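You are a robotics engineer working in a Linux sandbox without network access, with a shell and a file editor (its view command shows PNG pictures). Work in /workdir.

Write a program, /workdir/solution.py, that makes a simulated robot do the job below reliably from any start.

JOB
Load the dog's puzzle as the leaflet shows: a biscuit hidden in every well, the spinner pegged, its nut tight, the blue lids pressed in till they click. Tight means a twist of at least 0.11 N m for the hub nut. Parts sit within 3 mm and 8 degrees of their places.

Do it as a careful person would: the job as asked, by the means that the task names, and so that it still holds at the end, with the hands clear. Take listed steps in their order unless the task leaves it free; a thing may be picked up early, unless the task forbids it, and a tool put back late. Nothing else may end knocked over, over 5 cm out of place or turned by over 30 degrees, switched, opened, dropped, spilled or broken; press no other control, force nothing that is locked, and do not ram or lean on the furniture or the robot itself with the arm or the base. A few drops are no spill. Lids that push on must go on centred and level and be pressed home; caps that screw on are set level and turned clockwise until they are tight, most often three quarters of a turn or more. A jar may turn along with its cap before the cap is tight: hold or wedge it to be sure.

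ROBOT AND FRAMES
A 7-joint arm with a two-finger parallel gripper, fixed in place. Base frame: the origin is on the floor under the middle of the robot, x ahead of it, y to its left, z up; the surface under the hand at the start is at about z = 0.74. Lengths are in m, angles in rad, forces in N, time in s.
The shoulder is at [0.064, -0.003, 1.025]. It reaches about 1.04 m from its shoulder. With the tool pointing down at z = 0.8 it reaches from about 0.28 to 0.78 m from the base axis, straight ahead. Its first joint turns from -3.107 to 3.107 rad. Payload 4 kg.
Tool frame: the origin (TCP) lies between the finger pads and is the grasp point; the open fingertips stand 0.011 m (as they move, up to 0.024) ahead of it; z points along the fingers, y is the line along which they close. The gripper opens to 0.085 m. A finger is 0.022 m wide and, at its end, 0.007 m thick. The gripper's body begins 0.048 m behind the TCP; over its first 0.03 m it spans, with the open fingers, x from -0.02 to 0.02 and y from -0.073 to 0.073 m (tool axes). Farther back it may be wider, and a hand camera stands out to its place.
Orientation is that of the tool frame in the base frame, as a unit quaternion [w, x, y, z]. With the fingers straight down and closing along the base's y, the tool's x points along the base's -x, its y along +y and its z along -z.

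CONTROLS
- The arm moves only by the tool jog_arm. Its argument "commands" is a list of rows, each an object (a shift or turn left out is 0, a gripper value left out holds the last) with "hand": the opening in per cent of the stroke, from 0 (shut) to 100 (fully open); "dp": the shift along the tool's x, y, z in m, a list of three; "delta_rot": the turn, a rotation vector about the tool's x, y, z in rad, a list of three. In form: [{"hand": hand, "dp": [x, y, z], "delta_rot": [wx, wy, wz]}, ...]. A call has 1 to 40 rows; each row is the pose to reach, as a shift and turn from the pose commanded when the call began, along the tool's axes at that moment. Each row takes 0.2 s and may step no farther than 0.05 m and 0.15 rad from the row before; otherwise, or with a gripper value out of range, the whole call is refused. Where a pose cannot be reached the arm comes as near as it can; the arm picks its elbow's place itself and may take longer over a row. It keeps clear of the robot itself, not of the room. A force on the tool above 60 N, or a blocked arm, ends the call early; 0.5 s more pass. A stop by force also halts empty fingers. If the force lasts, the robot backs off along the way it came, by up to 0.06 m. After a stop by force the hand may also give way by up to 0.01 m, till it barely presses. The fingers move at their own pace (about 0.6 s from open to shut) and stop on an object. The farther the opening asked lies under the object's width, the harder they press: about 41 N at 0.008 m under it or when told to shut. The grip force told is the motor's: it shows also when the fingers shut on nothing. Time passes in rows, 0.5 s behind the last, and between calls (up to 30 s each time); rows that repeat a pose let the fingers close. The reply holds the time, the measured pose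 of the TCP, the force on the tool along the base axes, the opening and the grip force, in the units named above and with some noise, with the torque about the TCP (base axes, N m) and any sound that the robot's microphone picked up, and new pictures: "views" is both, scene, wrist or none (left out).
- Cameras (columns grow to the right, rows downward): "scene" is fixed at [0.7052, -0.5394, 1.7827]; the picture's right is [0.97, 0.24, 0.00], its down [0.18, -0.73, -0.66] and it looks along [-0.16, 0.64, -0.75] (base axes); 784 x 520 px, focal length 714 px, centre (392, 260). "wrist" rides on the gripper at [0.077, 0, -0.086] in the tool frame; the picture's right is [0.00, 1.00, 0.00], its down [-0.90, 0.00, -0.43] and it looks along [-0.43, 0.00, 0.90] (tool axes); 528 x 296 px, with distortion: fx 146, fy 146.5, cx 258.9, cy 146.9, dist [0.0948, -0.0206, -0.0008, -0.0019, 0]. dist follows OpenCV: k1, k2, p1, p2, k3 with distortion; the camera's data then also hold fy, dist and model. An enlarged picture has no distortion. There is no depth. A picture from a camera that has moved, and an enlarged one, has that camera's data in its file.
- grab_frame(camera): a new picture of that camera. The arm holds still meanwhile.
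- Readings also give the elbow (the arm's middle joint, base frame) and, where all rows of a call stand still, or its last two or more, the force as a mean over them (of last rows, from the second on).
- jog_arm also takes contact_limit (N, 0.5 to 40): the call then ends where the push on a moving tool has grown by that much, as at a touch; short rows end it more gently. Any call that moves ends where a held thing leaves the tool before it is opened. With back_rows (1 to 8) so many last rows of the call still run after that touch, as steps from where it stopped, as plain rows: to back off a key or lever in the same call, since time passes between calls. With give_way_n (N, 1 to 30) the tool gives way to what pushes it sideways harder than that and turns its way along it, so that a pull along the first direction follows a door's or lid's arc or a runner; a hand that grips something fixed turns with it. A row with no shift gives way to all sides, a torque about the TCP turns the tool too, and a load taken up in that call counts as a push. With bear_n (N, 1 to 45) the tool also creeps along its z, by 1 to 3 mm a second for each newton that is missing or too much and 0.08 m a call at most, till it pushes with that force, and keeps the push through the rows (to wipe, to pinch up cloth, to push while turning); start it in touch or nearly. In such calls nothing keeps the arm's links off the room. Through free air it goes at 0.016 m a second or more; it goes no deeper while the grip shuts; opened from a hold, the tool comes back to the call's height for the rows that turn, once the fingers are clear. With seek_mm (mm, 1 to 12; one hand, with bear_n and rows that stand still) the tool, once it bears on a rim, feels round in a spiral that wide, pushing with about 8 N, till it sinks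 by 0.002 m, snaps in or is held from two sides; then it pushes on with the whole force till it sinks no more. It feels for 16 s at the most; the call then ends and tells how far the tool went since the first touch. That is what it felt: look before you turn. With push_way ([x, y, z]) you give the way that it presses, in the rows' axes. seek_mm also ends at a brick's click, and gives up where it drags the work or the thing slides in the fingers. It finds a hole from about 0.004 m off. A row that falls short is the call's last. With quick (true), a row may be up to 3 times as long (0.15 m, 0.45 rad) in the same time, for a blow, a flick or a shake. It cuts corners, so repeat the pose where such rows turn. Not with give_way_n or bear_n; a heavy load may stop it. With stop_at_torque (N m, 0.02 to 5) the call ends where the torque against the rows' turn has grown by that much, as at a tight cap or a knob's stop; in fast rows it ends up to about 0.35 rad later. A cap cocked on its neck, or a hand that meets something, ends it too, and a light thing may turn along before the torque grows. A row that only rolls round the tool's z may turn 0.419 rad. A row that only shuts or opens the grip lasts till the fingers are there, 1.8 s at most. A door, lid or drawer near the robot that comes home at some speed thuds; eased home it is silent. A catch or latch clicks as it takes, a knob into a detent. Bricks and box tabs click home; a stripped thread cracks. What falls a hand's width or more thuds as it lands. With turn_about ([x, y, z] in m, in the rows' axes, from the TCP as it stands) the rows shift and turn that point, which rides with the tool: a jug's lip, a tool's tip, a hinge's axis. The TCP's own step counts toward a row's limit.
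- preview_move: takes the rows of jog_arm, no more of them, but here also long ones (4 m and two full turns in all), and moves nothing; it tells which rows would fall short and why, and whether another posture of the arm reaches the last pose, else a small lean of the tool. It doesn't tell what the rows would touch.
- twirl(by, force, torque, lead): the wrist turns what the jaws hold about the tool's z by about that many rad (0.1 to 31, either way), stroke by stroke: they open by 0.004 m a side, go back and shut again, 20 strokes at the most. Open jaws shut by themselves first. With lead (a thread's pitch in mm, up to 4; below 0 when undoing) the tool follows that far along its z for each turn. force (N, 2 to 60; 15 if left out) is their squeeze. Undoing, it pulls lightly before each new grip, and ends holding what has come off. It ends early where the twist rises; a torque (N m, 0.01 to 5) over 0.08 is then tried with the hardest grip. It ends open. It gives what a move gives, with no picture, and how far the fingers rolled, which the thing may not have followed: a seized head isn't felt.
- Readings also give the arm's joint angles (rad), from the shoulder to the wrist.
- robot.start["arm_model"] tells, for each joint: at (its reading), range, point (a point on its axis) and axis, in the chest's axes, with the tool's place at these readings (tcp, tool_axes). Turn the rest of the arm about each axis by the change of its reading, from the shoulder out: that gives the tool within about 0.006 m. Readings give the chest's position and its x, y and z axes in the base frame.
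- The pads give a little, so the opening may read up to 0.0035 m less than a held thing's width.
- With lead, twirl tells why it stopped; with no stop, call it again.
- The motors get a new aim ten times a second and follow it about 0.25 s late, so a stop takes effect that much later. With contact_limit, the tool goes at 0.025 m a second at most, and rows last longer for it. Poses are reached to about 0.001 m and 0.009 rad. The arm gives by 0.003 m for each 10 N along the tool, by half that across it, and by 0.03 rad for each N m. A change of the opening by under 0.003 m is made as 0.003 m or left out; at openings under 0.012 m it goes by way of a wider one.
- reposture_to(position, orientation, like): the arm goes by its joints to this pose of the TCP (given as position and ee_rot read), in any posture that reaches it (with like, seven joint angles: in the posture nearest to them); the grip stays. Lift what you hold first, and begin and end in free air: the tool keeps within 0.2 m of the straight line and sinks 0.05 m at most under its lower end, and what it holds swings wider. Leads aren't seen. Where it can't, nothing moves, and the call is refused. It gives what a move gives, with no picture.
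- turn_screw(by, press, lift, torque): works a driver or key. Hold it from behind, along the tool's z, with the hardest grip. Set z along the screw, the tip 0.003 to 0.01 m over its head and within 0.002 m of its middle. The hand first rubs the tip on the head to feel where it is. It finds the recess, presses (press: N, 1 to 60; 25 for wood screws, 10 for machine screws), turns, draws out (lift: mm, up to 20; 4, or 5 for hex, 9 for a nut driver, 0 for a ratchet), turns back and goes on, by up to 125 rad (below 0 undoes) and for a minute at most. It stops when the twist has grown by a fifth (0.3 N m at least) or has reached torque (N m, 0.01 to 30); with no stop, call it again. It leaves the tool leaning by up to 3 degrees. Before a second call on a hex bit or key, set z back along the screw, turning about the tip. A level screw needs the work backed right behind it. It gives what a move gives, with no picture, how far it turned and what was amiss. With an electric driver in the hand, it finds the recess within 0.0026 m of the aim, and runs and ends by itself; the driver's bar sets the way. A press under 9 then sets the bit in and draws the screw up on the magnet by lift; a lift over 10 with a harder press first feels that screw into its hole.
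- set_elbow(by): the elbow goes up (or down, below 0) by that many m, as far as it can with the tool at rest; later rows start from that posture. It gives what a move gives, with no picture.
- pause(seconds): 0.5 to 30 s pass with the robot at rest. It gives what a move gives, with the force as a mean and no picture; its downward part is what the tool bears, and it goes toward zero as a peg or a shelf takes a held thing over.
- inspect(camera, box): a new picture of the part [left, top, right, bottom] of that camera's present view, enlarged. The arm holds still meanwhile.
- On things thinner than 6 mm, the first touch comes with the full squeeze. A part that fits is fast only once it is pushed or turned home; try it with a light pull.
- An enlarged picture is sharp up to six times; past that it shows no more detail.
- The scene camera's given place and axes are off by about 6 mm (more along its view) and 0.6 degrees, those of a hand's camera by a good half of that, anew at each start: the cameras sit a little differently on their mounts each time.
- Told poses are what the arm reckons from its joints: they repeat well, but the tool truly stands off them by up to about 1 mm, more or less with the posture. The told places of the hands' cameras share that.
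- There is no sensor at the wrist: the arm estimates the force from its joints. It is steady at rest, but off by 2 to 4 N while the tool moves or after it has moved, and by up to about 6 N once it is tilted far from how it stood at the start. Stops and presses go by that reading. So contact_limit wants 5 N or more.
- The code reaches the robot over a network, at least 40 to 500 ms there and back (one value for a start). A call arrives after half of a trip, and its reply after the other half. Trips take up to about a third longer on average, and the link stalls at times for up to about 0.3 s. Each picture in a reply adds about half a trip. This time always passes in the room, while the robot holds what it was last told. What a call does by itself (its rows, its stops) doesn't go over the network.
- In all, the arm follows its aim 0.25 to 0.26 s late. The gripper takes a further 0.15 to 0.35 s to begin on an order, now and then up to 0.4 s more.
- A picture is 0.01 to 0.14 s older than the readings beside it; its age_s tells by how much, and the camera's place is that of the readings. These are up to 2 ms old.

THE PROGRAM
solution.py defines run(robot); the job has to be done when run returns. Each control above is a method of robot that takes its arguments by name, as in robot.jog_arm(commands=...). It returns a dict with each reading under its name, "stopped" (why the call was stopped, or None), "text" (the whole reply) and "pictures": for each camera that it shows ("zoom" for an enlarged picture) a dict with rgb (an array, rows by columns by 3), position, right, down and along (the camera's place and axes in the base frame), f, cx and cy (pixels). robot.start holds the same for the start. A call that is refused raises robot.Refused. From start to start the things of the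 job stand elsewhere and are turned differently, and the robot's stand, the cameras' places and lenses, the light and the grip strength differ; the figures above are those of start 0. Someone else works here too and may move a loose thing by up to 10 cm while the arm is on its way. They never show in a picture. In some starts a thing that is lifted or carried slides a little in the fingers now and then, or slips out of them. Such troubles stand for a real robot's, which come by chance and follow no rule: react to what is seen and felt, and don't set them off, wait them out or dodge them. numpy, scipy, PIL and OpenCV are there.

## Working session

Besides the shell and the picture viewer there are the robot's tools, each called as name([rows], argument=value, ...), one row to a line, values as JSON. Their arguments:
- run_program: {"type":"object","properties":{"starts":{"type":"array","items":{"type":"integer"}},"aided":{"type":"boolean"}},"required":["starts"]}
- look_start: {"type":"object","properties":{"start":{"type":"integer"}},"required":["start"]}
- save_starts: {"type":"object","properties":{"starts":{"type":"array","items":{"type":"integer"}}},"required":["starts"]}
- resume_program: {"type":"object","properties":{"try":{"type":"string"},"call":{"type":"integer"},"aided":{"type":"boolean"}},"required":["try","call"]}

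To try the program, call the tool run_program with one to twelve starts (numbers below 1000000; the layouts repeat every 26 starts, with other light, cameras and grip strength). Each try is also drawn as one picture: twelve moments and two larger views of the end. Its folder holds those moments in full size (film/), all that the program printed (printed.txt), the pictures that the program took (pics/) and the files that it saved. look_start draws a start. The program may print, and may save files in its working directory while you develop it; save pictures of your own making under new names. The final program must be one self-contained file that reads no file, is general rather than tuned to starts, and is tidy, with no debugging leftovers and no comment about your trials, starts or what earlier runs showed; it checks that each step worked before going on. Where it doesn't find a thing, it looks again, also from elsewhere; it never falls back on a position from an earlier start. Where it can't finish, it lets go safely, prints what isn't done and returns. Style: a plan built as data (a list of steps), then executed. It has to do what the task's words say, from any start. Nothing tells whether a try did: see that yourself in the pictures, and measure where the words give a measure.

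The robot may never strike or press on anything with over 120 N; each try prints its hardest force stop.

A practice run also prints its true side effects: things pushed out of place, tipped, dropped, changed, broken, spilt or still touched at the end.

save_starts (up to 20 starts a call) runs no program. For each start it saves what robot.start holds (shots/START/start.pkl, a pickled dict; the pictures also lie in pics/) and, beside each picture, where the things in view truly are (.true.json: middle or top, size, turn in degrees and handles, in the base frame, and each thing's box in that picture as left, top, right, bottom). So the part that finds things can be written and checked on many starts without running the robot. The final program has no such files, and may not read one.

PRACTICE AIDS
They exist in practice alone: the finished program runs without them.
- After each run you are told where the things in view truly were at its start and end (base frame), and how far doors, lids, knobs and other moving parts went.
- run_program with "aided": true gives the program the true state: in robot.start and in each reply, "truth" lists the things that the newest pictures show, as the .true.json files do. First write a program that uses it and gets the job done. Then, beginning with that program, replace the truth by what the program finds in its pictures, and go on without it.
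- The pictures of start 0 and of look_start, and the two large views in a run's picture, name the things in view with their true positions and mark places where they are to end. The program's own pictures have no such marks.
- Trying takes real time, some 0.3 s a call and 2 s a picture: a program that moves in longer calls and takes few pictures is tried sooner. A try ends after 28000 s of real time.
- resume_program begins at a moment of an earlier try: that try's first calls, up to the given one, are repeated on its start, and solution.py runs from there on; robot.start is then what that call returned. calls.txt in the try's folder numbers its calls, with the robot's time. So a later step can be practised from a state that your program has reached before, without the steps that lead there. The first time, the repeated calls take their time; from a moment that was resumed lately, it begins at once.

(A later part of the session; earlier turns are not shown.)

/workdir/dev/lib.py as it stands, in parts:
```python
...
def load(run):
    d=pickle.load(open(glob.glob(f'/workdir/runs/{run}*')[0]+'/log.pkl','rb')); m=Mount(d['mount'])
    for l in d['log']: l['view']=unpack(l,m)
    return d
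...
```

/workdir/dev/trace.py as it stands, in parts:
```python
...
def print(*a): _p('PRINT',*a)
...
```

```bash
cd /workdir && cat src/50_job.py src/60_run.py; cat dev/trace.py dev/tr.sh dev/lib.py dev/build.py
```

```text
# ------------------------------------------------------------------------------------------------------------ job

CALIBRATION = ((2.6, 0.16, 0), (1.4, 0.11, 0), (0, 0.13, 0), (0, 0.12, 0.35), (-1.4, 0.11, 0), (-2.6, 0.16, 0))
# The camera's places (along the table, across it), its height, the hand's turns to choose from, and its lean.
SURVEYS = ((((-0.17, -0.24), (0, -0.16), (0.17, -0.24)), 0.43, (0,), 0.45),
           (((0.26, -0.06), (0, -0.12), (-0.26, -0.06)), 0.36, (-2.4, 2.4, np.pi), 0.25),
           (((-0.27, -0.14), (0, -0.25), (0.27, -0.14)), 0.36, (0,), 0.45))
TOUCH = 7               # N; the least push that the arm tells from its own noise


@dataclass(frozen=True, eq=False)
class Seat:
    """Where a part belongs, in the board's frame and in mm."""
    kind: Kind
    spot: tuple
    level: float            # of its underside when it is home
    entry: float            # of its underside where it meets the rim
    let_go: float           # of its underside, at the most, when it may be let go
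    play: float = 0.5       # how far it may be off sideways and still go in

    def pose(self, level=None):
        return pose(np.array([*self.spot, self.level if level is None else level]) * MM)


class Job:
    """The things that the steps of the plan do."""

    def __init__(self, robot):
        self.arm = Arm(robot)
        self.room = None
        self.held = None            # the part in the fingers, in the tool's frame
        self.ruled_out = []         # parts that a close look did not confirm
        self.surveys = 0

    # Moving

    def travel(self, goal, gap=None):
        arm = self.arm
        if gap is not None and abs(gap - arm.gap) > 3 * MM:
            arm.open_to(gap)
        for joints in find_way(self.room, arm.aim, goal, np.vstack([hand_balls(arm.gap), held_balls(self.held)])):
            if not arm.swing(tool_at(joints), joints):
                raise Trouble(f'the arm stopped on its way: {arm.stopped}')
        arm.rest()

    def rise(self):
        """Straight up to the height for travel."""
        arm = self.arm
        balls = np.vstack([hand_balls(arm.gap), held_balls(self.held)])
        lowest = (apply(arm.aim, balls[:, :3])[:, 2] - balls[:, 3]).min()
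        if lowest < self.room.table + TRAVEL - 5 * MM:
            arm.move(shifted(arm.aim, UP * (self.room.table + TRAVEL - lowest)), 8 * MM)

    def lower(self, target, start):
        """Straight down onto target: briskly to start above it, then by touch. Returns whether nothing was met."""
        arm = self.arm
        near = shifted(target, start * UP)
        if not arm.move(near, 4 * MM, contact_limit=2 * TOUCH):
            return False
        return arm.move(shifted(target, (arm.aim - arm.tool)[:3, 3] * (1, 1, 0)), 1 * MM, contact_limit=TOUCH)

    # Looking

    def covers(self):
        """The parts that may hide something of the board."""
        parts = [part for part in self.room.parts_in_board() if part.kind is not BISCUIT]
        parts += [self.held.moved(self.arm.tool)] if self.held else []
        return [solid for part in parts for solid in part.solids()]

    def look_at_board(self, board):
        return self.arm.look(apply(board, block((-0.155, 0.155), (-0.09, 0.09), [0])))

    def fit_board(self, guess):
        matcher = board_matcher(self.look_at_board(guess), self.covers())
        board, shares = fit_pose([matcher], guess, (0.005, 0.005, 1e-5, 1e-5, 1e-5, 0.05), np.array([4, 2, 1, 1]) * MM)
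        return board if shares[0] > 0.6 else None

    def follow_board(self):
        """Measures where the board is now, from here or else from above. Returns whether all is as expected."""
        room, before = self.room, self.room.board
        board = self.fit_board(before)
        if board is not None:
            room.board = board
            return apart(board, before) < 3 * MM
        for roll in (0, 1.5, -1.5):
            self.travel(vantage(room, before[:3, 3] - 0.05 * room.place[:3, 1], 0.27, [azimuth(before[:3, 3]) + roll], 0.4))
            room.board = level_like(before, search_board(self.arm.look(), before[2, 3], before[:3, 3], 0.3)[0])
            board = self.fit_board(room.board)
            room.board = before if board is None else board
            if board is not None:
                return False
        raise Trouble('the board is not to be seen')

    def find_board(self):
        """Finds the board in the scene camera's picture and takes the hand to its near side."""
        arm = self.arm
        picture = arm.robot.grab_frame(camera='scene')['pictures']['scene']
        board, share = search_board(View(picture, Mount(told_camera(picture))), 0.773, (0.3, 0), 0.85)
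        if share < 0.3:
            raise Trouble('the board is not to be seen')
        self.room = Room(pose([*board[:2, 3], 0.773], (0, 0, yaw_of(board))))
        home = self.room.home
        raised = shifted(arm.aim, UP * max(0, home[2] - arm.aim[2, 3]))
        arm.jog(line(arm.aim, raised, 0.03) + line(raised, shifted(raised, home - raised[:3, 3]), 0.04), 0)
        arm.swing(tool_pose(home, azimuth(home) + np.clip(arm.joints[6], -2.5, 2.5)))

    def calibrate(self):
        """Fits the camera's place on the hand and the board's pose to pictures of the board from all round."""
        room, views = self.room, []
        middle = room.board[:3, 3]
        place = SHOULDER + heading(azimuth(middle)) * min(radius_of(middle) - 0.07, 0.62)
        side = np.copysign(1, self.arm.joints[6])
        for roll, height, lean in CALIBRATION:
            self.travel(tool_pose([*place[:2], middle[2] + height], azimuth(middle) + side * roll, lean))
            views.append(self.look_at_board(room.board))
        self.arm.mount.frame = CAMERA_MOUNT
        board, _ = search_board(views[3], middle[2], middle, 0.28)
        board, shares = fit_pose([board_matcher(view) for view in views], board, (0.02, 0.02, 0.003, 0.003, 0.003, 0.1),
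                                 np.array([10, 7, 5, 3, 2, 1, 1]) * MM, mount_spreads=(0.005,) * 3 + (0.01,) * 3)
        if shares.min() < 0.7:
            raise Trouble('the pictures of the board do not agree')
        room.board = pose(board[:3, 3], (0, 0, yaw_of(board)))

    def map_obstacles(self):
        room, views = self.room, []
        for spot in ((0.16, -0.09), (0, -0.05), (-0.16, -0.09)):
            self.travel(vantage(room, apply(room.place, (*spot, 0)), 0.39, [yaw_of(room.place) + np.pi / 2], 0.45), 0)
            views.append(self.arm.look())
        room.slabs, room.jars = find_slabs(views, room.board), find_jars(views, room.board)

    def survey(self):
        """Looks the table over, each time from other places, and notes the loose parts."""
        arm, room = self.arm, self.room
        spots, height, turns, lean = SURVEYS[self.surveys % len(SURVEYS)]
        yaws = yaw_of(room.place) + np.pi / 2 + np.array(turns)
        tiles = []
        for spot in spots:
            self.travel(vantage(room, apply(room.place, (*spot, -BOARD_THICKNESS)), height, yaws, lean), 0)
            for u, v in ((-1, -1), (-1, 1), (1, -1), (1, 1)):
                rays = [(-0.04 * u, -0.04 * v - 0.35, 1), (1.08 * u, 0.6 * v - 0.35, 1)]
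                tiles.append(arm.look(apply(arm.tool @ CAMERA_MOUNT, rays)))
        grid = Grid(room.place[:3, 3], 0.56, 2 * MM)
        for kind in KINDS:
            for part in find_parts(kind, tiles, grid, room.table, room.big_solids() + self.covers(), self.surveys > 0):
                if not any(same_place(part, other) for other in room.loose + self.ruled_out):
                    room.loose.append(part)
        self.surveys += 1

    def measure(self, part, views):
        """Takes one more close look at a loose part and updates it."""
        views.append(self.arm.look(part.surroundings(0.02)))
        if len(views) == 1:
            found = fit_resting(part.kind, views, part.middle()[:2], max(part.bottom(), self.room.table))
        else:
            found = refit(part, views, 2 * MM, 2 * MM, 0.002 if part.upright() else 0.1)
        if found.share < 0.6:
            self.room.loose.remove(part)
            self.ruled_out.append(part)
            raise Trouble(f'there is no {part.kind.name} where it was seen')
        part.pose, part.share = found.pose, found.share

    def measure_held(self):
        """Looks at the part in the fingers. Returns whether it sits there as it did."""
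        arm, held = self.arm, self.held
        view = arm.look(held.moved(arm.tool).surroundings())
        expected = held.moved(view.carrier)
        found = refit(expected, [view], 2 * MM, 2 * MM, 0.03)
        if found.share < 0.75:
            guesses = [held.moved(view.carrier @ pose((0, 0, slide), (0, tip, 0))) for slide in (0, 5 * MM) for tip in (0, -0.2, 0.2)]
            found = clearest([found] + [refit(turned, [view], 5 * MM, 5 * MM, 0.2)
                                        for guess in guesses for turned in turns_of(guess, [view])])
        slip = inv(expected.pose) @ found.pose
        if found.share < 0.4 or (norm(slip[:3, 3]) < 1.5 * MM and tilt_of(slip) < 0.05):
            return True
        self.held = found.moved(inv(view.carrier))
        return False

    def see_seated(self, seat):
        """The part in this seat as it looks from here, or else from above, in the board's frame."""
        room, kind = self.room, seat.kind
        for overhead in (True,) if kind is SPINNER else (False, True):
            if overhead:
                self.travel(vantage(room, (room.board @ seat.pose(0))[:3, 3], 0.19, YAWS[::3], 0.15))
                self.follow_board()
            expected = Part(kind, room.board @ seat.pose())
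            views = [self.arm.look(expected.surroundings(0.02))]
            floor = room.board[2, 3] + (9.5 if kind is PEG else -0.5) * MM
            matcher = top_matcher if kind is BISCUIT else partial(part_matcher, floor=floor)
            found = clearest(refit(turned, views, 2 * MM, 2 * MM, 0.02, matcher) for turned in turns_of(expected, views))
            if found.share > 0.55 and norm((found.pose - expected.pose)[:3, 3]) < 3.5 * MM:
                return found.moved(inv(room.board))
        return None

    # Handling

    def choose(self, kind, seat):
        """The loose part of this kind that is surest and easiest to bring to the seat."""
        for _ in SURVEYS:
            parts = [part for part in self.room.loose if part.kind is kind]
            costs = [best_grip(self.room, part, seat)[0] + 10 * max(0, 0.65 - part.share) for part in parts]
            if parts and min(costs) < np.inf:
                return parts[int(np.argmin(costs))]
            self.survey()
        raise Trouble(f'no {kind.name} is to be had')

    def pick(self, part, seat):
        arm, room, kind = self.arm, self.room, part.kind
        gap, views = kind.width + 2 * PLAY, []
        self.travel(shifted(best_grip(room, part, seat)[1], room.rise(part.pose)), gap)
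        self.measure(part, views)
        cost, grip = best_grip(room, part, seat)
        if cost == np.inf:
            raise Trouble(f'the {kind.name} can not be gripped')
        self.travel(shifted(grip, room.rise(part.pose)))
        arm.move(shifted(grip, UP * (kind.height - kind.grip_floor + 8 * MM)), 8 * MM)
        before = part.middle()
        self.measure(part, views)
        grip = shifted(grip, part.middle() - before)
        if not self.lower(grip, 6 * MM):
            if arm.tool[2, 3] > grip[2, 3] + 5 * MM:
                raise Trouble(f'something is in the way at the {kind.name}')
            arm.move(shifted(arm.aim, 1.5 * MM * UP))
        arm.open_to(kind.width - (4 if kind is BISCUIT else 8) * MM)
        if abs(arm.gap - kind.width + 0.5 * MM) > 3 * MM:
            arm.open_to(gap)
            raise Trouble(f'the fingers did not close on the {kind.name}')
        view = arm.look(part.surroundings())
        found = refit(part, [view], 2 * MM, 0.5 * MM, 0.005 if part.upright() else 0.1)
        self.held = (found if found.share > 0.5 else part).moved(inv(view.carrier))
        room.loose.remove(part)
        self.rise()

    def check_hold(self):
        if self.arm.gap < self.held.kind.width - 6 * MM:
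            name, self.held = self.held.kind.name, None
            raise Trouble(f'the {name} slipped out of the fingers')

    def held_level(self):
        """How high the held part's underside is over the board, in mm."""
        return (inv(self.room.board) @ self.arm.tool @ self.held.pose)[2, 3] / MM

    def hover_over(self, seat):
        """Carries the held part over its seat, till board and part are as expected. Returns the pose that seats it."""
        room = self.room
        for _ in range(4):
            goal = room.board @ seat.pose(seat.let_go)
            cost, tool = best_seating(room, seat.kind, goal, self.held.pose)
            if cost == np.inf:
                raise Trouble(f'the {seat.kind.name} can not be set in as it is held')
            self.travel(shifted(tool, room.rise(goal)))
            self.check_hold()
            before = room.board
            if self.measure_held() and self.follow_board():
                return shifted(room.board @ inv(before) @ tool, UP * (seat.level - seat.let_go) * MM)
        raise Trouble(f'the {seat.kind.name} or the board keeps moving')

    def peck(self, seat, aside):
        """Brings the held part down on its seat's rim, steering by the readings. Returns whether it has dipped in."""
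        arm = self.arm
        for height in (2.6, 2.0, 1.5, 1.0, 0.6):
            miss = (self.room.board @ shifted(seat.pose(seat.entry + height), aside) - arm.tool @ self.held.pose)[:3, 3]
            arm.jog([shifted(arm.aim, miss if height > 2 else (*miss[:2], -0.5 * MM))])
        arm.jog(line(arm.aim, shifted(arm.aim, -3.5 * MM * UP), 1 * MM))
        if self.held_level() < seat.entry - 1.5:
            return True
        arm.jog([shifted(arm.aim, 5 * MM * UP)])
        return False

    def push_down(self, seat):
        """Bears lightly on the held part till it is down, with a wiggle wherever it sticks."""
        arm, before = self.arm, np.inf
        for _ in range(10):
            level = self.held_level()
            if level <= seat.let_go:
                return
            wiggle = [shifted(arm.aim, 1 * MM * heading(a)) for a in np.arange(9) * np.pi / 4] if level > before - 1 else []
            arm.bear(10, wiggle + [arm.aim] * 3)
            before = level

    def set_in(self, seat):
        """Lowers the held part into its seat; one that fits closely feels for the way in, farther and farther out."""
        for _ in range(4):
            tool = self.hover_over(seat)
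            if seat.kind is BISCUIT:
                self.lower(shifted(tool, UP * (seat.let_go - 2 - seat.level) * MM), 6 * MM)
            elif self.arm.move(shifted(tool, UP * (seat.entry + 4 - seat.level) * MM), 3 * MM, contact_limit=2 * TOUCH):
                if any(self.peck(seat, seat.play * MM * np.sqrt(k) * heading(2.4 * k)) for k in range(18)):
                    self.push_down(seat)
            self.check_hold()
            if self.held_level() <= seat.let_go:
                return
            self.rise()
        raise Trouble(f'the {seat.kind.name} does not go in')

    def let_go(self):
        kind, self.held = self.held.kind, None
        self.arm.open_to(kind.width + PLAY)
        self.rise()

    def confirm(self, seat):
        part = self.see_seated(seat)
        if part is None:
            raise Trouble(f'the {seat.kind.name} is not in its seat')
        self.room.seated.append(part)

    def bring(self, seat):
        goal = self.room.board @ seat.pose(seat.let_go)
        if self.held is None:
            self.pick(self.choose(seat.kind, goal), goal)
        self.set_in(seat)

    def place(self, seat):
        self.bring(seat)
        self.let_go()
        self.confirm(seat)

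    def line_up(self, seat):
        """Turns the spinner on its stud till its small hole lies over the board's."""
        arm, room = self.arm, self.room
        spinner = next(part for part in room.seated if part.kind is SPINNER)
        for _ in range(5):
            turn = -yaw_of(spinner.pose)
            if abs(turn) < 0.02:
                return
            hub = room.board @ seat.pose()
            turns = [hub @ spin(share * turn) @ inv(hub) for share in np.linspace(0, 1, int(abs(turn) / 0.1) + 3)]
            grips = [grip_at(Part(SPINNER, hub), yaw, lean) for yaw in YAWS for lean in (0, 0.15)]
            costs = sum(room.costs([by @ grip for grip in grips], SPINNER.width + PLAY, room.rise(hub), Part(SPINNER, hub))
                        for by in turns)
            if costs.min() == np.inf:
                raise Trouble('the spinner is out of reach')
            grip = grips[costs.argmin()]
            self.travel(shifted(grip, room.rise(hub)), SPINNER.width + 2 * PLAY)
            if not self.lower(grip, 4 * MM):
                raise Trouble('something is in the way at the spinner')
            arm.open_to(SPINNER.width - 3 * MM)
            arm.jog([by @ grip for by in turns] + [turns[-1] @ grip] * 2)
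            arm.open_to(SPINNER.width + PLAY)
            self.rise()
            spinner.pose = (self.see_seated(seat) or spinner).pose
        raise Trouble('the spinner does not line up')

    def screw_on(self, seat):
        self.bring(seat)
        for _ in range(6):
            self.arm.twirl(by=12, force=20, torque=0.18, lead=1.0)
            if 'torque asked for' in self.arm.text or 'nothing' in self.arm.text:
                break
        self.let_go()
        self.confirm(seat)

    def press_in(self, seat):
        arm = self.arm
        self.bring(seat)
        for force in (15, 25, 35, 45):
            arm.bear(force)
            if 'click' in arm.text:
                break
        self.let_go()
        self.confirm(seat)

    def recover(self):
        if self.room is not None:
            self.rise()


def level_like(board, found):
    """The board's pose with the place and the turn of found."""
    return pose([*found[:2, 3], board[2, 3]], (0, 0, yaw_of(found)))


def same_place(part, other):
    return part.kind is other.kind and norm((part.middle() - other.middle())[:2]) < 1.3 * part.kind.radius


# ----------------------------------------------------------------------------------------------------------- plan

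@dataclass(frozen=True)
class Step:
    what: str
    action: object
    arguments: tuple = ()
    attempts: int = 6


def make_plan():
    """The leaflet's steps, in its order."""
    def biscuits(wells, level, where):
        return [Step(f'put a biscuit into {where} well {number}', Job.place, (Seat(BISCUIT, well, level, 0, 1),))
                for number, well in enumerate(wells, 1)]

    spinner = Seat(SPINNER, STUD, 0, 25.5, 2, 0.28)
    return [
        Step('find the board', Job.find_board),
        Step('measure the board', Job.calibrate),
        Step('find the wall, the leaflet and the jars', Job.map_obstacles),
        Step('look the table over', Job.survey),
        *biscuits(SPINNER_WELLS, -16.5, 'spinner'),
        Step('put the spinner on its stud', Job.place, (spinner,)),
        Step('line the spinner up', Job.line_up, (spinner,)),
        Step('peg the spinner', Job.place, (Seat(PEG, PEG_HOLE, -16.3, 9.5, -14.5),)),
        Step('screw the nut on tight', Job.screw_on, (Seat(NUT, STUD, 25, 35, 33.5),)),
        *biscuits(TRACK_WELLS, -25.5, 'track'),
        *[Step(f'cover track well {number} with a slider', Job.place, (Seat(SLIDER, (x + inward, y), -8, 0, -6),))
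          for number, ((x, y), inward) in enumerate(zip(TRACK_WELLS, (0.5, -0.5)), 1)],
        *biscuits(LID_WELLS, -25.5, 'lid'),
        *[Step(f'press blue lid {number} in', Job.press_in, (Seat(LID, well, -8, 0, -1.5),))
          for number, well in enumerate(LID_WELLS, 1)],
    ]


def carry_out(job, step, refused):
    """Tries a step till it has worked; returns whether it has."""
    for _ in range(step.attempts):
        try:
            step.action(job, *step.arguments)
            return True
        except (Trouble, refused) as trouble:
            print(f'{step.what}: {trouble}')
            job.recover()
    return False


def run(robot):
    job, plan = Job(robot), make_plan()
    while plan and carry_out(job, plan[0], robot.Refused):
        plan.pop(0)
    print('Not done: ' + '; '.join(step.what for step in plan) if plan else 'The puzzle is loaded.')
import pickle as _pk, time as _t, sys as _sys, traceback as _tb
np.set_printoptions(precision=3,suppress=True,linewidth=200)
_LOG=[]; _J=[None]; _D=[0]; _T=[0.0]; _OUT=[]
def _p(*a): _OUT.append('  '*_D[0]+' '.join(str(x) for x in a))
def _mm(f): return f'{(f[:3,3]*1000).round(1)} {np.degrees(turn_of(f)).round(1)}'
def _show(x):
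    if isinstance(x,Part): return f'<{x.kind.name} {_mm(x.pose)} {x.share:.2f}>'
    if isinstance(x,Seat): return f'{x.kind.name}@{x.spot}'
    if isinstance(x,Kind): return x.name
    if isinstance(x,np.ndarray) and x.shape==(4,4): return _mm(x)
    if isinstance(x,list): return f'[{len(x)}]'
    if isinstance(x,float): return f'{x:.4f}'
    return str(x)
def _wrap(name,quiet_in=False):
    f=getattr(Job,name)
    def g(self,*a,**k):
        _J[0]=self; old=list(self.room.loose) if self.room else []
        if not quiet_in: _p(f'{name}',*[_show(x) for x in a],f't={_T[0]:.0f} call={_N[0]}')
        _D[0]+=1; n0=_N[0]
        try: r=f(self,*a,**k)
        finally: _D[0]-=1
        if name=='measure': _p('measured',_show(a[0]))
        elif name=='fit_board': _p('fit_board',None if r is None else _mm(inv(a[0])@r))
        elif name=='survey':
            for q in self.room.loose:
                if q not in old: _p('   ',_show(q))
        elif name=='map_obstacles':
            _p('    slabs',[(_mm(s.foot),round(s.half_length,2),round(np.degrees(s.slope))) for s in self.room.slabs],'jars',np.array(self.room.jars))
        elif name=='calibrate': _p('board',_mm(self.room.board),'mount',_mm(inv(CAMERA_MOUNT)@self.arm.mount.frame))
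        elif name=='pick' and self.held: _p('held',_mm(self.held.pose@pose(turn=(np.pi,0,0))),'gap',self.arm.gap,'lean',round(np.pi-tilt_of(self.arm.tool),2))
        elif name=='peck': _p('peck',(a[1]*1000).round(2)[:2],r,_PK[0])
        elif name=='lower': _p('lower',r,'off',_mm(inv(a[0])@self.arm.tool),'part',_rel())
        elif r is not None and name!='hover_over': _p(name,'->',_show(r))
        return r
    setattr(Job,name,g)
def _rel():
    j=_J[0]
    return _mm(inv(j.room.board)@j.arm.tool@j.held.pose) if j and j.held else ''
_PK=[0]
_hl=Job.held_level
def _hl2(self): _PK[0]=_rel()+f' F {self.arm.force}'; return _hl(self)
Job.held_level=_hl2
_QUIET=('peck','push_down','measure','fit_board','lower','measure_held','see_seated','choose')
_SKIP=('travel','rise','covers','look_at_board','check_hold','held_level','follow_board','bring','confirm','let_go','hover_over')
for _n in [n for n,v in vars(Job).items() if callable(v) and not n.startswith('_') and n not in _SKIP]: _wrap(_n,_n in _QUIET)
_N=[0]
class _Spy:
    def __init__(s,r): s.r=r; s.start=r.start; s.Refused=r.Refused
    def __getattr__(s,name):
        f=getattr(s.r,name)
        def g(**k):
            _N[0]+=1
            try: r=f(**k)
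            except s.Refused as e: _p('REFUSED',name,e); raise
            _T[0]=r.get('time_s',_T[0])
            extra=[l for l in r['text'].split('\n') if l and not l.startswith(('time_s','position','ee_rot','force','mean force','torque','finger_gap','gripper_force','joint','elbow','chest'))]
            if name not in ('inspect','grab_frame') and (extra or 'bear_n' in k):
                j=_J[0]
                if j: j.arm.note(r)
                _p('!',_N[0],name,{a:b for a,b in k.items() if a not in('commands','position','orientation','like','push_way')},'F',r['force'],'gap',r['finger_gap'],_rel(),' | '.join(extra).replace("the force on the tool changed by as much as was asked; the commanded pose now lies on the row's line, as far along as the tool got",'touch')[:400])
            return r
        return g
_look=Arm.look
def _look2(self,*a,**k):
    v=_look(self,*a,**k); fr=_sys._getframe(1); tag=fr.f_code.co_name
    if tag=='look_at_board': tag=_sys._getframe(2).f_code.co_name
    tag={'survey':'tile','map_obstacles':'wide'}.get(tag,tag)
    j=_J[0]; v.number=len(_LOG)
    _LOG.append(dict(tag=tag,jpg=cv2.imencode('.png',v.rgb)[1],f=v.focal,c=v.centre,carrier=v.carrier,gap=self.gap,board=j.room.board,call=_N[0],
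        held=(j.held.kind.name,j.held.pose) if j.held else None,seated=[(p.kind.name,p.pose) for p in j.room.seated],loose=[(p.kind.name,p.pose) for p in j.room.loose]))
    _p(f'#{v.number} {tag}') if tag not in('tile','wide','calibrate','fit_board') else None
    return v
Arm.look=_look2
_fp=fit_pose
def fit_pose(*a,**k):
    r=_fp(*a,**k); c=_sys._getframe(1).f_code.co_name
    if c in('calibrate','fit_board'): _p(f'#{len(_LOG)-1} shares',r[1])
    return r
_rf=refit
def refit(guess,*a,**k):
    r=_rf(guess,*a,**k); c=_sys._getframe(1).f_code.co_name
    if c in('pick','measure_held') or (c=='<genexpr>' and _sys._getframe(3).f_code.co_name=='see_seated'): _p('refit',_mm(inv(guess.pose)@r.pose),round(r.share,2))
    return r
_print=print
def print(*a): _p('PRINT',*a)
_run=run
def run(robot):
    t0=_t.time()
    try: _run(_Spy(robot))
    except Exception: _p('CRASH',_tb.format_exc())
    j=_J[0]
    _pk.dump(dict(log=_LOG,mount=j.arm.mount.frame,board=j.room.board if j.room else None),open('log.pkl','wb'))
    open('trace.txt','w').write('\n'.join(_OUT)+f'\nreal {_t.time()-t0:.0f}\n')
    _print('\n'.join(l.strip()[:150] for l in _OUT if 'PRINT' in l or 'CRASH' in l)[-300:])
#!/bin/bash
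# short trace of a run
grep -v -E '#[0-9]+ (measure|pick|see_seated|shares)|measured|choose|^ *pick |measure_held -> True|lower True|^ *refit .* (0\.[89][0-9]*|1\.0)$|fit_board \[|^ *set_in|^    <' /workdir/runs/$1*/trace.txt | cut -c1-${2:-220}
import pickle,json,time,glob,sys,os
exec(''.join(open(p).read() for p in sorted(glob.glob('/workdir/src/*.py'))))
sys.path.insert(0,'/workdir/dev')
from montage import montage
np.set_printoptions(precision=4,suppress=True,linewidth=220)
SURVEYS={int(p.split('start')[-1]):p for p in sorted(glob.glob('/workdir/runs/009_*')+glob.glob('/workdir/runs/010_*'))}
def unpack(l,mount):
    return View(dict(rgb=cv2.imdecode(l['jpg'],1),f=l['f'],cx=l['c'][0],cy=l['c'][1]),mount,l['carrier'],[apply(l['carrier'],s) for s in hand_solids(l['gap'])])
def survey(i):
    d=pickle.load(open(SURVEYS[i]+'/log.pkl','rb')); m=Mount(d['mount'])
    V={}
    for l in d['log']: V.setdefault(l['tag'],[]).append(unpack(l,m))
    return d['board'],V
def truth(i): return json.load(open(f'/workdir/shots/{i}/pics/000_scene.true.json'))['things']
def bgr(v): return np.ascontiguousarray(v.rgb[...,::-1])
NAMES={'dog biscuit':BISCUIT,'spinner lid':SPINNER,'lock peg':PEG,'square slider':SLIDER,'hub nut':NUT,'pop lid':LID}
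def true_parts(i):
    out=[]
    for line_ in open(SURVEYS[i]+'/printed.txt'): pass
    return [(NAMES[t['name']],t) for t in truth(i) if t['name'] in NAMES]
def load(run):
    d=pickle.load(open(glob.glob(f'/workdir/runs/{run}*')[0]+'/log.pkl','rb')); m=Mount(d['mount'])
    for l in d['log']: l['view']=unpack(l,m)
    return d
def draw(v,frame,solids,rims=None,k=2,im=None):
    im=cv2.resize(bgr(v),None,fx=k,fy=k,interpolation=cv2.INTER_CUBIC) if im is None else im
    px=outline_samples(v,frame,solids)[1] if solids else np.zeros((0,2))
    if rims is not None and len(rims): px=np.vstack([px,rim_samples(v,frame,np.vstack(rims))[1]])
    for u in px.clip(-1e4,1e4): cv2.circle(im,tuple(int(round(x*16)) for x in (u+0.5)*k-0.5),14,(255,0,255),-1,cv2.LINE_AA,4)
    return im
def label(im,t):
    im=im.copy(); cv2.putText(im,str(t),(4,16),0,0.5,(0,0,0),3); cv2.putText(im,str(t),(4,16),0,0.5,(0,255,255),1); return im
KIND={k.name:k for k in KINDS}
def show(d,idx,cols=3,scale=1.0,marks=True,k=1):
    ims=[]
    for i in idx:
        l=d['log'][i]; v=l['view']; im=cv2.resize(bgr(v),None,fx=k,fy=k,interpolation=cv2.INTER_CUBIC)
        if marks and l.get('held'):
            kk=KIND[l['held'][0]]; im=draw(v,v.carrier@l['held'][1],kk.solids,kk.rims,k,im)
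        ims.append(label(im,f"{i} {l['tag']}"))
    montage(ims,cols,'/workdir/tmp/m.png',scale)
import sys,glob
def build(parts,extra=()):
    s=''.join(open(p).read() for p in parts)
    for e in extra: s=s.rstrip('\n')+'\n\n\n'+open(e).read()
    open('/workdir/solution.py','w').write(s.rstrip('\n')+'\n')
if __name__=='__main__':
    build(sorted(glob.glob('/workdir/src/*.py')),sys.argv[1:])
```

```bash
cd /workdir && dev/tr.sh 015 200 | grep -v refit | sed -n '95,260p'
```

```text
      ! 415 jog_arm {'bear_n': 10} F [0.5, -1.2, 9.3] gap 0.0172 [104.1  41.2  -3.4] [  -0.2    0.6 -179.7] 
      ! 416 jog_arm {'bear_n': 10} F [0.3, -1.3, 9.3] gap 0.0172 [104.2  41.2  -3.5] [  -0.2    0.6 -179.7] 
      ! 417 jog_arm {'bear_n': 10} F [0.4, -1.5, 9.0] gap 0.0172 [103.8  41.3  -3.4] [  -0.2    0.6 -179.7] 
    peck [0. 0.] False [103.4  40.6   0. ] [   0.4    0.1 -179.9] F [1.8 1.  5.6]
    peck [-0.37  0.34] False [103.6  40.4   0.1] [   0.4   -0.3 -179.9] F [ 1.5 -1.1  6.6]
    peck [ 0.06 -0.7 ] False [103.9  40.    0.3] [   0.4   -0.1 -179.9] F [ 1.6 -1.   5.9]
    peck [0.53 0.69] False [104.8  41.6   0.5] [   0.4    0.1 -179.9] F [ 1.9 -0.5  6.5]
    peck [-0.98 -0.17] False [102.4  39.9  -1.4] [   0.    -0.1 -179.9] F [ 1.8 -0.6  0.1]
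    peck [ 0.94 -0.6 ] False [105.6  39.2   0.6] [   0.4   -0.1 -179.9] F [ 0.6 -0.3  5.4]
    peck [-0.32  1.18] False [103.7  41.2  -0.4] [   0.4   -0.1 -179.9] F [0.4 0.4 4.8]
    peck [-0.61 -1.17] False [104.1  39.3   0.2] [   0.4   -0.1 -179.9] F [0.2 0.4 6.1]
    peck [1.33 0.49] False [105.7  40.4   0.3] [   0.4   -0.3 -179.9] F [ 1.5 -0.5  4.9]
    peck [-1.39  0.57] True [102.9  40.5  -2.4] [   0.    -0.1 -179.9] F [1.9 0.7 1.1]
      ! 493 jog_arm {'bear_n': 10} F [-1.7, -2.0, 9.6] gap 0.0172 [103.2  40.6  -2.8] [   0.1    0.3 -179.8] 
      ! 494 jog_arm {'bear_n': 10} F [-1.2, -2.7, 9.7] gap 0.0172 [103.5  40.4  -3.2] [  -0.2    0.2 -179.8] 
      ! 495 jog_arm {'bear_n': 10} F [0.0, -2.3, 9.2] gap 0.0172 [103.8  40.7  -3.5] [  -0.     0.5 -179.8] 
      ! 496 jog_arm {'bear_n': 10} F [0.1, -2.1, 9.6] gap 0.0172 [103.8  40.8  -3.7] [  -0.     0.5 -179.8] 
      ! 497 jog_arm {'bear_n': 10} F [0.1, -2.0, 9.6] gap 0.0172 [103.7  41.   -3.9] [  -0.     0.5 -179.8] 
      ! 498 jog_arm {'bear_n': 10} F [0.2, -2.2, 9.5] gap 0.0172 [103.7  41.1  -4. ] [  -0.     0.5 -179.8] 
      ! 499 jog_arm {'bear_n': 10} F [0.7, -1.9, 9.5] gap 0.0172 [103.7  41.3  -4.1] [  -0.     0.5 -179.8] 
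      ! 500 jog_arm {'bear_n': 10} F [0.8, -1.9, 9.5] gap 0.0172 [103.6  41.4  -4.1] [  -0.     0.5 -179.8] 
      ! 501 jog_arm {'bear_n': 10} F [0.9, -1.6, 9.5] gap 0.0172 [103.6  41.5  -4.1] [  -0.     0.5 -179.8] 
      ! 502 jog_arm {'bear_n': 10} F [1.0, -1.6, 9.5] gap 0.0172 [103.4  41.7  -4. ] [  -0.     0.5 -179.8] 
PRINT cover track well 2 with a slider: the slider does not go in
recover t=969 call=503
place slider@(104.0, 40) t=969 call=503
    measure_held -> False
    peck [0. 0.] True [104.2  40.6  -2.2] [  -0.4   -0.1 -179.7] F [ 1.  -0.3  4.6]
      ! 518 jog_arm {'bear_n': 10} F [-0.5, -1.7, 9.1] gap 0.0172 [104.2  40.6  -2.3] [  -0.5    0.2 -179.7] 
      ! 519 jog_arm {'bear_n': 10} F [-1.1, -1.9, 10.6] gap 0.0172 [104.2  40.8  -2.3] [  -0.6    0.3 -179.6] 
      ! 520 jog_arm {'bear_n': 10} F [-0.3, -1.4, 9.2] gap 0.0172 [104.2  41.   -2.3] [  -0.6    0.3 -179.6] 
      ! 521 jog_arm {'bear_n': 10} F [0.0, -1.0, 9.9] gap 0.0172 [104.2  41.1  -2.4] [  -0.5    0.4 -179.7] 
      ! 522 jog_arm {'bear_n': 10} F [0.5, -0.3, 8.8] gap 0.0172 [104.1  41.2  -2.4] [  -0.5    0.4 -179.7] 
      ! 523 jog_arm {'bear_n': 10} F [0.3, -1.0, 10.3] gap 0.0172 [104.2  41.3  -2.4] [  -0.5    0.4 -179.7] 
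      ! 524 jog_arm {'bear_n': 10} F [1.0, 0.0, 8.6] gap 0.0172 [104.1  41.3  -2.4] [  -0.5    0.4 -179.7] 
      ! 525 jog_arm {'bear_n': 10} F [0.7, -0.2, 9.5] gap 0.0172 [104.2  41.4  -2.4] [  -0.5    0.4 -179.7] 
      ! 526 jog_arm {'bear_n': 10} F [0.6, 0.0, 9.7] gap 0.0172 [104.1  41.2  -2.3] [  -0.5    0.4 -179.7] 
      ! 527 jog_arm {'bear_n': 10} F [0.4, 0.1, 9.7] gap 0.0172 [104.   41.3  -2.3] [  -0.5    0.4 -179.7] 
    peck [0. 0.] True [104.3  40.3  -2.3] [  -0.3    0.1 -179.7] F [ 1.4 -0.2  2.8]
      ! 540 jog_arm {'bear_n': 10} F [-1.3, -2.5, 9.7] gap 0.0172 [104.3  40.3  -2.4] [  -0.6    0.3 -179.7] 
      ! 541 jog_arm {'bear_n': 10} F [-1.0, -2.1, 9.9] gap 0.0172 [104.3  40.5  -2.5] [  -0.6    0.3 -179.7] 
      ! 542 jog_arm {'bear_n': 10} F [-0.9, -1.8, 9.9] gap 0.0172 [104.3  40.6  -2.5] [  -0.6    0.3 -179.7] 
      ! 543 jog_arm {'bear_n': 10} F [-0.8, -1.7, 9.7] gap 0.0172 [104.3  40.8  -2.5] [  -0.6    0.3 -179.7] 
      ! 544 jog_arm {'bear_n': 10} F [-0.1, -1.0, 9.4] gap 0.0172 [104.2  41.   -2.5] [  -0.7    0.5 -179.7] 
      ! 545 jog_arm {'bear_n': 10} F [-0.1, -1.0, 9.6] gap 0.0172 [104.2  41.   -2.5] [  -0.7    0.5 -179.7] 
      ! 546 jog_arm {'bear_n': 10} F [-0.1, -1.2, 9.2] gap 0.0172 [104.2  41.1  -2.6] [  -0.7    0.5 -179.7] 
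      ! 547 jog_arm {'bear_n': 10} F [0.2, -1.3, 9.3] gap 0.0172 [104.2  41.1  -2.6] [  -0.7    0.5 -179.7] 
      ! 548 jog_arm {'bear_n': 10} F [0.0, -1.6, 9.0] gap 0.0172 [104.2  41.1  -2.6] [  -0.7    0.5 -179.7] 
      ! 549 jog_arm {'bear_n': 10} F [-0.1, -1.8, 10.0] gap 0.0172 [104.1  40.9  -2.6] [  -0.7    0.5 -179.7] 
    peck [0. 0.] True [103.7  39.8  -2.4] [  -0.2   -0.2 -179.7] F [ 1.7 -1.1  0.9]
      ! 562 jog_arm {'bear_n': 10} F [-1.8, -3.6, 9.8] gap 0.0172 [103.7  40.1  -2.8] [  -0.5    0.4 -179.7] 
      ! 563 jog_arm {'bear_n': 10} F [-1.9, -3.4, 9.9] gap 0.0172 [103.7  40.3  -2.8] [  -0.3    0.5 -180. ] 
      ! 564 jog_arm {'bear_n': 10} F [-1.7, -3.2, 9.6] gap 0.0172 [103.8  40.6  -2.8] [  -0.3    0.5 -180. ] 
      ! 565 jog_arm {'bear_n': 10} F [0.3, -2.1, 9.4] gap 0.0172 [104.1  40.6  -2.8] [  -0.2    0.6 -180. ] 
      ! 566 jog_arm {'bear_n': 10} F [0.1, -2.9, 10.3] gap 0.0172 [104.1  40.7  -2.9] [  -0.3    0.7 -180. ] 
      ! 567 jog_arm {'bear_n': 10} F [0.4, -3.1, 10.3] gap 0.0172 [104.1  40.8  -2.9] [  -0.3    0.7 -180. ] 
      ! 568 jog_arm {'bear_n': 10} F [0.2, -2.6, 10.1] gap 0.0172 [104.1  41.   -2.9] [  -0.3    0.7 -180. ] 
      ! 569 jog_arm {'bear_n': 10} F [0.5, -2.3, 9.1] gap 0.0172 [104.2  41.1  -2.9] [  -0.1    0.8 -179.9] 
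      ! 570 jog_arm {'bear_n': 10} F [-0.3, -2.6, 10.2] gap 0.0172 [104.   41.2  -2.9] [  -0.3    0.7 -180. ] 
      ! 571 jog_arm {'bear_n': 10} F [-0.2, -2.6, 9.9] gap 0.0172 [104.1  41.3  -3. ] [  -0.3    0.7 -180. ] 
    peck [0. 0.] True [104.2  40.4  -2.8] [ -0.1  -0.1 179.8] F [ 1.2 -0.1  1.9]
      ! 584 jog_arm {'bear_n': 10} F [-2.2, -2.8, 10.2] gap 0.0172 [104.2  40.5  -3. ] [  -0.3    0.5 -180. ] 
      ! 585 jog_arm {'bear_n': 10} F [-2.2, -2.6, 10.2] gap 0.0172 [104.1  40.7  -3. ] [  -0.3    0.5 -180. ] 
      ! 586 jog_arm {'bear_n': 10} F [-0.7, -1.7, 9.2] gap 0.0172 [104.1  40.9  -3. ] [  -0.2    0.6 -180. ] 
      ! 587 jog_arm {'bear_n': 10} F [-0.5, -1.3, 9.6] gap 0.0172 [104.2  41.   -3. ] [  -0.1    0.8 -180. ] 
      ! 588 jog_arm {'bear_n': 10} F [-0.6, -1.4, 9.1] gap 0.0172 [104.2  41.1  -3.1] [  -0.1    0.8 -180. ] 
      ! 589 jog_arm {'bear_n': 10} F [-0.6, -1.9, 10.1] gap 0.0172 [104.   41.2  -3.1] [  -0.3    0.7 -180. ] 
      ! 590 jog_arm {'bear_n': 10} F [0.1, -1.7, 9.2] gap 0.0172 [104.1  41.3  -3.1] [  0.1  -0.8 179.9] 
      ! 591 jog_arm {'bear_n': 10} F [0.1, -1.7, 9.6] gap 0.0172 [104.1  41.4  -3.1] [  0.1  -0.8 179.9] 
      ! 592 jog_arm {'bear_n': 10} F [0.3, -1.7, 9.6] gap 0.0172 [104.1  41.5  -3.2] [  0.1  -0.8 179.9] 
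      ! 593 jog_arm {'bear_n': 10} F [0.3, -2.0, 9.0] gap 0.0172 [103.9  41.8  -3.3] [  0.1  -0.8 179.9] 
PRINT cover track well 2 with a slider: the slider does not go in
recover t=1152 call=594
place slider@(104.0, 40) t=1152 call=594
    measure_held -> False
    measure_held -> False
    peck [0. 0.] False [104.5  39.9  -1.3] [  0.    0.1 -90. ] F [ 0.8 -1.4  2.9]
    peck [-0.37  0.34] False [103.3  40.3  -0.8] [  0.    0.1 -90. ] F [ 0.5 -1.1  3.5]
    peck [ 0.06 -0.7 ] True [103.3  39.3  -1.6] [  0.2   0.  -90. ] F [ 0.3 -1.   2.5]
      ! 626 jog_arm {'bear_n': 10} F [1.6, -1.5, 4.6] gap 0.0172 [103.9  39.4  -4.7] [  0.1  -0.1 -90.1] 
      ! 627 jog_arm {'bear_n': 10} F [0.1, -3.3, 10.0] gap 0.0172 [103.9  39.7  -4.9] [  0.1  -0.  -90. ] 
      ! 628 jog_arm {'bear_n': 10} F [3.4, -0.8, 8.9] gap 0.0172 [104.6  41.5  -6.6] [  0.3   0.1 -90. ] 
  see_seated -> <slider [104.8  41.6  -6. ] [ 0.3 -0.3 -0.9] 0.96>
place biscuit@(18, -40) t=1195 call=631
  held [ 0.3  0.4 27.3] [ 0.2  0.  40.2] gap 0.0239 lean 0.0
  see_seated -> <biscuit [ 17.9 -39.7 -24.3] [-0.5  0.   0. ] 0.90>
place biscuit@(65, -40) t=1233 call=653
  held [-4.3  0.4 29.6] [-5.2 -7.4 70. ] gap 0.0231 lean 0.15
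  see_seated -> <biscuit [ 64.2 -39.6 -24.6] [-0.3  0.1  0. ] 1.00>
place biscuit@(112, -40) t=1270 call=675
  held [-11.    0.4  29.7] [-52.  -18.7 131.6] gap 0.0231 lean 0.75
  see_seated -> <biscuit [112.1 -40.4 -24.2] [ 0.   0.1 -0. ] 1.00>
press_in blue lid@(18, -40) t=1322 call=699
PRINT press blue lid 1 in: there is no blue lid where it was seen
recover t=1338 call=707
press_in blue lid@(18, -40) t=1341 call=708
  held [-0.2  0.8 39. ] [ 0.  0. 30.] gap 0.0176 lean 0.0
    peck [0. 0.] True [ 18.9 -39.8  -2.6] [-0.4 -0.  59.9] F [1.6 0.2 1.9]
  ! 732 jog_arm {'bear_n': 15} F [-2.7, -3.5, 13.6] gap 0.0176 [ 18.9 -40.1  -3.1] [-0.1 -0.2 59.8] 
  ! 733 jog_arm {'bear_n': 25} F [-6.7, -5.8, 22.7] gap 0.0176 [ 18.5 -41.4  -4.2] [-0.1 -0.4 59.8] 
  ! 734 jog_arm {'bear_n': 35} F [-5.2, -7.3, 24.6] gap 0.0176 [ 18.6 -40.7 -11. ] [-0.  -0.1 59.8] heard: snap
  ! 735 jog_arm {'bear_n': 45} F [-10.1, -11.5, 42.3] gap 0.0176 [ 18.6 -40.6 -11. ] [ 0.1 -0.1 59.8] 
  see_seated -> <blue lid [ 18.2 -39.3  -7.8] [-0.4 -0.1  0. ] 0.83>
press_in blue lid@(65, -40) t=1385 call=738
  held [-0.7  0.6 39.4] [ 0.2 -0.3  9.9] gap 0.0176 lean 0.0
    peck [0. 0.] True [ 65.  -39.6  -3.2] [-0.  -0.1 39.8] F [2.4 0.1 1.2]
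  ! 763 jog_arm {'bear_n': 15} F [-0.5, -2.2, 9.2] gap 0.0176 [ 65.2 -39.6  -6.1] [-0.  -0.1 39.8] 
  ! 764 jog_arm {'bear_n': 25} F [-5.3, -6.0, 22.4] gap 0.0176 [ 65.1 -39.9  -7.5] [ 0.1 -0.1 39.8] heard: snap
  ! 765 jog_arm {'bear_n': 35} F [-5.7, -6.4, 29.4] gap 0.0172 [ 65.6 -39.2 -11. ] [ 0.2  0.  39.9] 
  ! 766 jog_arm {'bear_n': 45} F [-9.8, -9.2, 42.7] gap 0.0172 [ 65.6 -39.2 -11.1] [ 0.2  0.  39.9] 
  see_seated -> <blue lid [ 65.4 -39.2  -6.8] [-0.6  0.1  0. ] 0.94>
press_in blue lid@(112, -40) t=1432 call=769
PRINT press blue lid 3 in: the blue lid can not be gripped
recover t=1440 call=774
press_in blue lid@(112, -40) t=1440 call=774
    survey t=1440 call=774
        <blue lid [534.6 101.1 751.5] [120.7  90.7 -49. ] 0.84>
        <blue lid [709.2  34.9 764. ] [ 76.8 101.4 -28.9] 0.63>
        <peg [638.9 -19.1 756.7] [ 88.1  80.3 -60.3] 0.59>
        <nut [534.2  98.7 744.5] [  36.6   38.1 -116.7] 0.55>
        <nut [643.3 -46.6 745.3] [  73.2    3.6 -144.1] 0.66>
        <biscuit [1008.4  236.   746.1] [-20.6  41.1  34.3] 0.55>
    survey t=1473 call=793
        <biscuit [  9.2 437.4 751. ] [-29.   83.   30.6] 0.59>
        <biscuit [ 886.4 -134.   749.4] [-28.2  74.7  34.4] 0.59>
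    survey t=1510 call=811
        <biscuit [ 44.9 424.7 750.8] [  94.9   39.4 -106.3] 0.55>
PRINT press blue lid 3 in: no blue lid is to be had
recover t=1541 call=829
press_in blue lid@(112, -40) t=1541 call=829
    survey t=1541 call=829
        <biscuit [ 35.  451.9 750.1] [ 84.3  58.  -84.7] 0.59>
    survey t=1587 call=847
    survey t=1623 call=865
PRINT press blue lid 3 in: no blue lid is to be had
recover t=1655 call=883
press_in blue lid@(112, -40) t=1655 call=883
    survey t=1655 call=883
        <biscuit [240.6 119.2 751.3] [ 36.8  83.8 -34.3] 0.55>
    survey t=1701 call=901
        <biscuit [ 869.9 -119.2  749.1] [-27.1  83.5  29.9] 0.58>
    survey t=1737 call=919
PRINT press blue lid 3 in: no blue lid is to be had
recover t=1769 call=937
press_in blue lid@(112, -40) t=1769 call=937
    survey t=1769 call=937
    survey t=1815 call=955
    survey t=1852 call=973
PRINT press blue lid 3 in: no blue lid is to be had
recover t=1885 call=991
press_in blue lid@(112, -40) t=1885 call=991
    survey t=1885 call=991
    survey t=1931 call=1009
        <biscuit [924.9 163.8 747.6] [ 25.7  58.4 -38.2] 0.64>
    survey t=1968 call=1027
        <biscuit [889.5 -56.4 745.7] [  8.7  47.6 -70.1] 0.57>
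PRINT press blue lid 3 in: no blue lid is to be had
recover t=1999 call=1045
PRINT Not done: press blue lid 3 in
real 2722
```

```bash
cd /workdir && grep -n -A12 'press_in blue lid@(18, -40) t=1322' runs/015*/trace.txt | cut -c1-200; grep -n -A14 'press_in blue lid@(112, -40) t=1432' runs/015*/trace.txt | cut -c1-200; grep -n '<blue lid' runs/015*/trace.txt | head -8 | cut -c1-160; ls runs/015*/; python - <<'E'
import json
for t in json.load(open('/workdir/shots/15/pics/000_scene.true.json'))['things']: print({k:v for k,v in t.items() if k!='box'})
E
```

```text
560:press_in blue lid@(18, -40) t=1322 call=699
561-  choose -> <blue lid [435.6  81.1 739.4] [ 0. -0. -0.] 0.90>
562-  pick <blue lid [435.6  81.1 739.4] [ 0. -0. -0.] 0.90> [481.1 337.1 771.5] [ -0.   -0.  -46.8] t=1322 call=699
563-      #122 measure
564-    measured <blue lid [435.2  80.9 739.6] [ 0. -0. -0.] 0.89>
565-      #123 measure
566-PRINT press blue lid 1 in: there is no blue lid where it was seen
567-recover t=1338 call=707
568-press_in blue lid@(18, -40) t=1341 call=708
569-  choose -> <blue lid [474.2 204.  738.9] [ 0. -0. -0.] 0.79>
570-  pick <blue lid [474.2 204.  738.9] [ 0. -0. -0.] 0.79> [481.1 337.1 771.5] [ -0.   -0.  -46.8] t=1341 call=708
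571-      #124 measure
572-    measured <blue lid [473.3 203.8 738.6] [-0. -0.  0.] 0.76>
618:press_in blue lid@(112, -40) t=1432 call=769
619-  choose -> <blue lid [773.6 -31.8 739.1] [ 0. -0. -0.] 0.48>
620-  pick <blue lid [773.6 -31.8 739.1] [ 0. -0. -0.] 0.48> [545.6 268.  771.5] [ -0.   -0.  -46.9] t=1432 call=769
621-      #136 measure
622-    measured <blue lid [778.7 -32.4 769.5] [  4.4 173.6  -0.9] 0.96>
623-PRINT press blue lid 3 in: the blue lid can not be gripped
624-recover t=1440 call=774
625-press_in blue lid@(112, -40) t=1440 call=774
626-    survey t=1440 call=774
627-        <blue lid [534.6 101.1 751.5] [120.7  90.7 -49. ] 0.84>
628-        <blue lid [709.2  34.9 764. ] [ 76.8 101.4 -28.9] 0.63>
629-        <peg [638.9 -19.1 756.7] [ 88.1  80.3 -60.3] 0.59>
630-        <nut [534.2  98.7 744.5] [  36.6   38.1 -116.7] 0.55>
631-        <nut [643.3 -46.6 745.3] [  73.2    3.6 -144.1] 0.66>
632-        <biscuit [1008.4  236.   746.1] [-20.6  41.1  34.3] 0.55>
12:    <blue lid [620.9  58.  739.1] [-0.  0.  0.] 0.65>
13:    <blue lid [474.2 204.  738.9] [ 0. -0. -0.] 0.79>
14:    <blue lid [435.6  81.1 739.4] [ 0. -0. -0.] 0.90>
15:    <blue lid [773.6 -31.8 739.1] [ 0. -0. -0.] 0.48>
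561:  choose -> <blue lid [435.6  81.1 739.4] [ 0. -0. -0.] 0.90>
562:  pick <blue lid [435.6  81.1 739.4] [ 0. -0. -0.] 0.90> [481.1 337.1 771.5] [ -0.   -0.  -46.8] t=1322 call=699
564:    measured <blue lid [435.2  80.9 739.6] [ 0. -0. -0.] 0.89>
569:  choose -> <blue lid [474.2 204.  738.9] [ 0. -0. -0.] 0.79>
calls.txt
film
film.png
log.pkl
pics
printed.txt
solution.py
trace.txt
{'name': 'dog puzzle board', 'centre': [0.496, 0.377, 0.774], 'size': [0.28, 0.156, 0.068], 'yaw': -46.0, 'tilt': 0, 'foot_top_z': [0.74, 0.809]}
{'name': 'dog biscuit', 'centre': [0.3, 0.435, 0.747], 'size': [0.024, 0.024, 0.015], 'yaw': 131.0, 'tilt': 0, 'foot_top_z': [0.74, 0.755]}
{'name': 'dog biscuit', 'centre': [0.285, 0.562, 0.753], 'size': [0.024, 0.024, 0.015], 'yaw': -32.0, 'tilt': 0, 'foot_top_z': [0.746, 0.761]}
{'name': 'dog biscuit', 'centre': [0.211, 0.307, 0.747], 'size': [0.024, 0.024, 0.015], 'yaw': -122.0, 'tilt': 0, 'foot_top_z': [0.74, 0.755]}
{'name': 'dog biscuit', 'centre': [0.28, 0.227, 0.747], 'size': [0.024, 0.024, 0.015], 'yaw': 148.0, 'tilt': 0, 'foot_top_z': [0.74, 0.755]}
{'name': 'dog biscuit', 'centre': [0.093, 0.536, 0.747], 'size': [0.024, 0.024, 0.015], 'yaw': 158.0, 'tilt': 0, 'foot_top_z': [0.74, 0.755]}
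{'name': 'dog biscuit', 'centre': [0.357, 0.625, 0.747], 'size': [0.024, 0.024, 0.015], 'yaw': 147.0, 'tilt': 0, 'foot_top_z': [0.74, 0.755]}
{'name': 'dog biscuit', 'centre': [0.123, 0.418, 0.747], 'size': [0.024, 0.024, 0.015], 'yaw': -116.0, 'tilt': 0, 'foot_top_z': [0.74, 0.755]}
{'name': 'spinner lid', 'centre': [0.704, 0.196, 0.752], 'size': [0.112, 0.112, 0.025], 'yaw': -123.0, 'tilt': 0, 'foot_top_z': [0.74, 0.765]}
{'name': 'lock peg', 'centre': [0.577, 0.174, 0.761], 'size': [0.021, 0.021, 0.043], 'yaw': -96.0, 'tilt': 0, 'foot_top_z': [0.74, 0.783]}
{'name': 'square slider', 'centre': [0.533, 0.115, 0.755], 'size': [0.04, 0.04, 0.031], 'yaw': -58.0, 'tilt': 0, 'foot_top_z': [0.74, 0.771]}
{'name': 'square slider', 'centre': [0.301, 0.305, 0.755], 'size': [0.04, 0.04, 0.031], 'yaw': 144.0, 'tilt': 0, 'foot_top_z': [0.74, 0.771]}
{'name': 'hub nut', 'centre': [0.402, 0.284, 0.748], 'size': [0.03, 0.03, 0.017], 'yaw': -106.0, 'tilt': 0, 'foot_top_z': [0.74, 0.757]}
{'name': 'pop lid', 'centre': [0.435, 0.082, 0.755], 'size': [0.038, 0.038, 0.031], 'yaw': 15.0, 'tilt': 0, 'foot_top_z': [0.74, 0.771]}
{'name': 'pop lid', 'centre': [0.474, 0.205, 0.755], 'size': [0.038, 0.038, 0.031], 'yaw': 65.0, 'tilt': 0, 'foot_top_z': [0.74, 0.771]}
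{'name': 'pop lid', 'centre': [0.62, 0.059, 0.755], 'size': [0.038, 0.038, 0.031], 'yaw': 33.0, 'tilt': 0, 'foot_top_z': [0.74, 0.771]}
```

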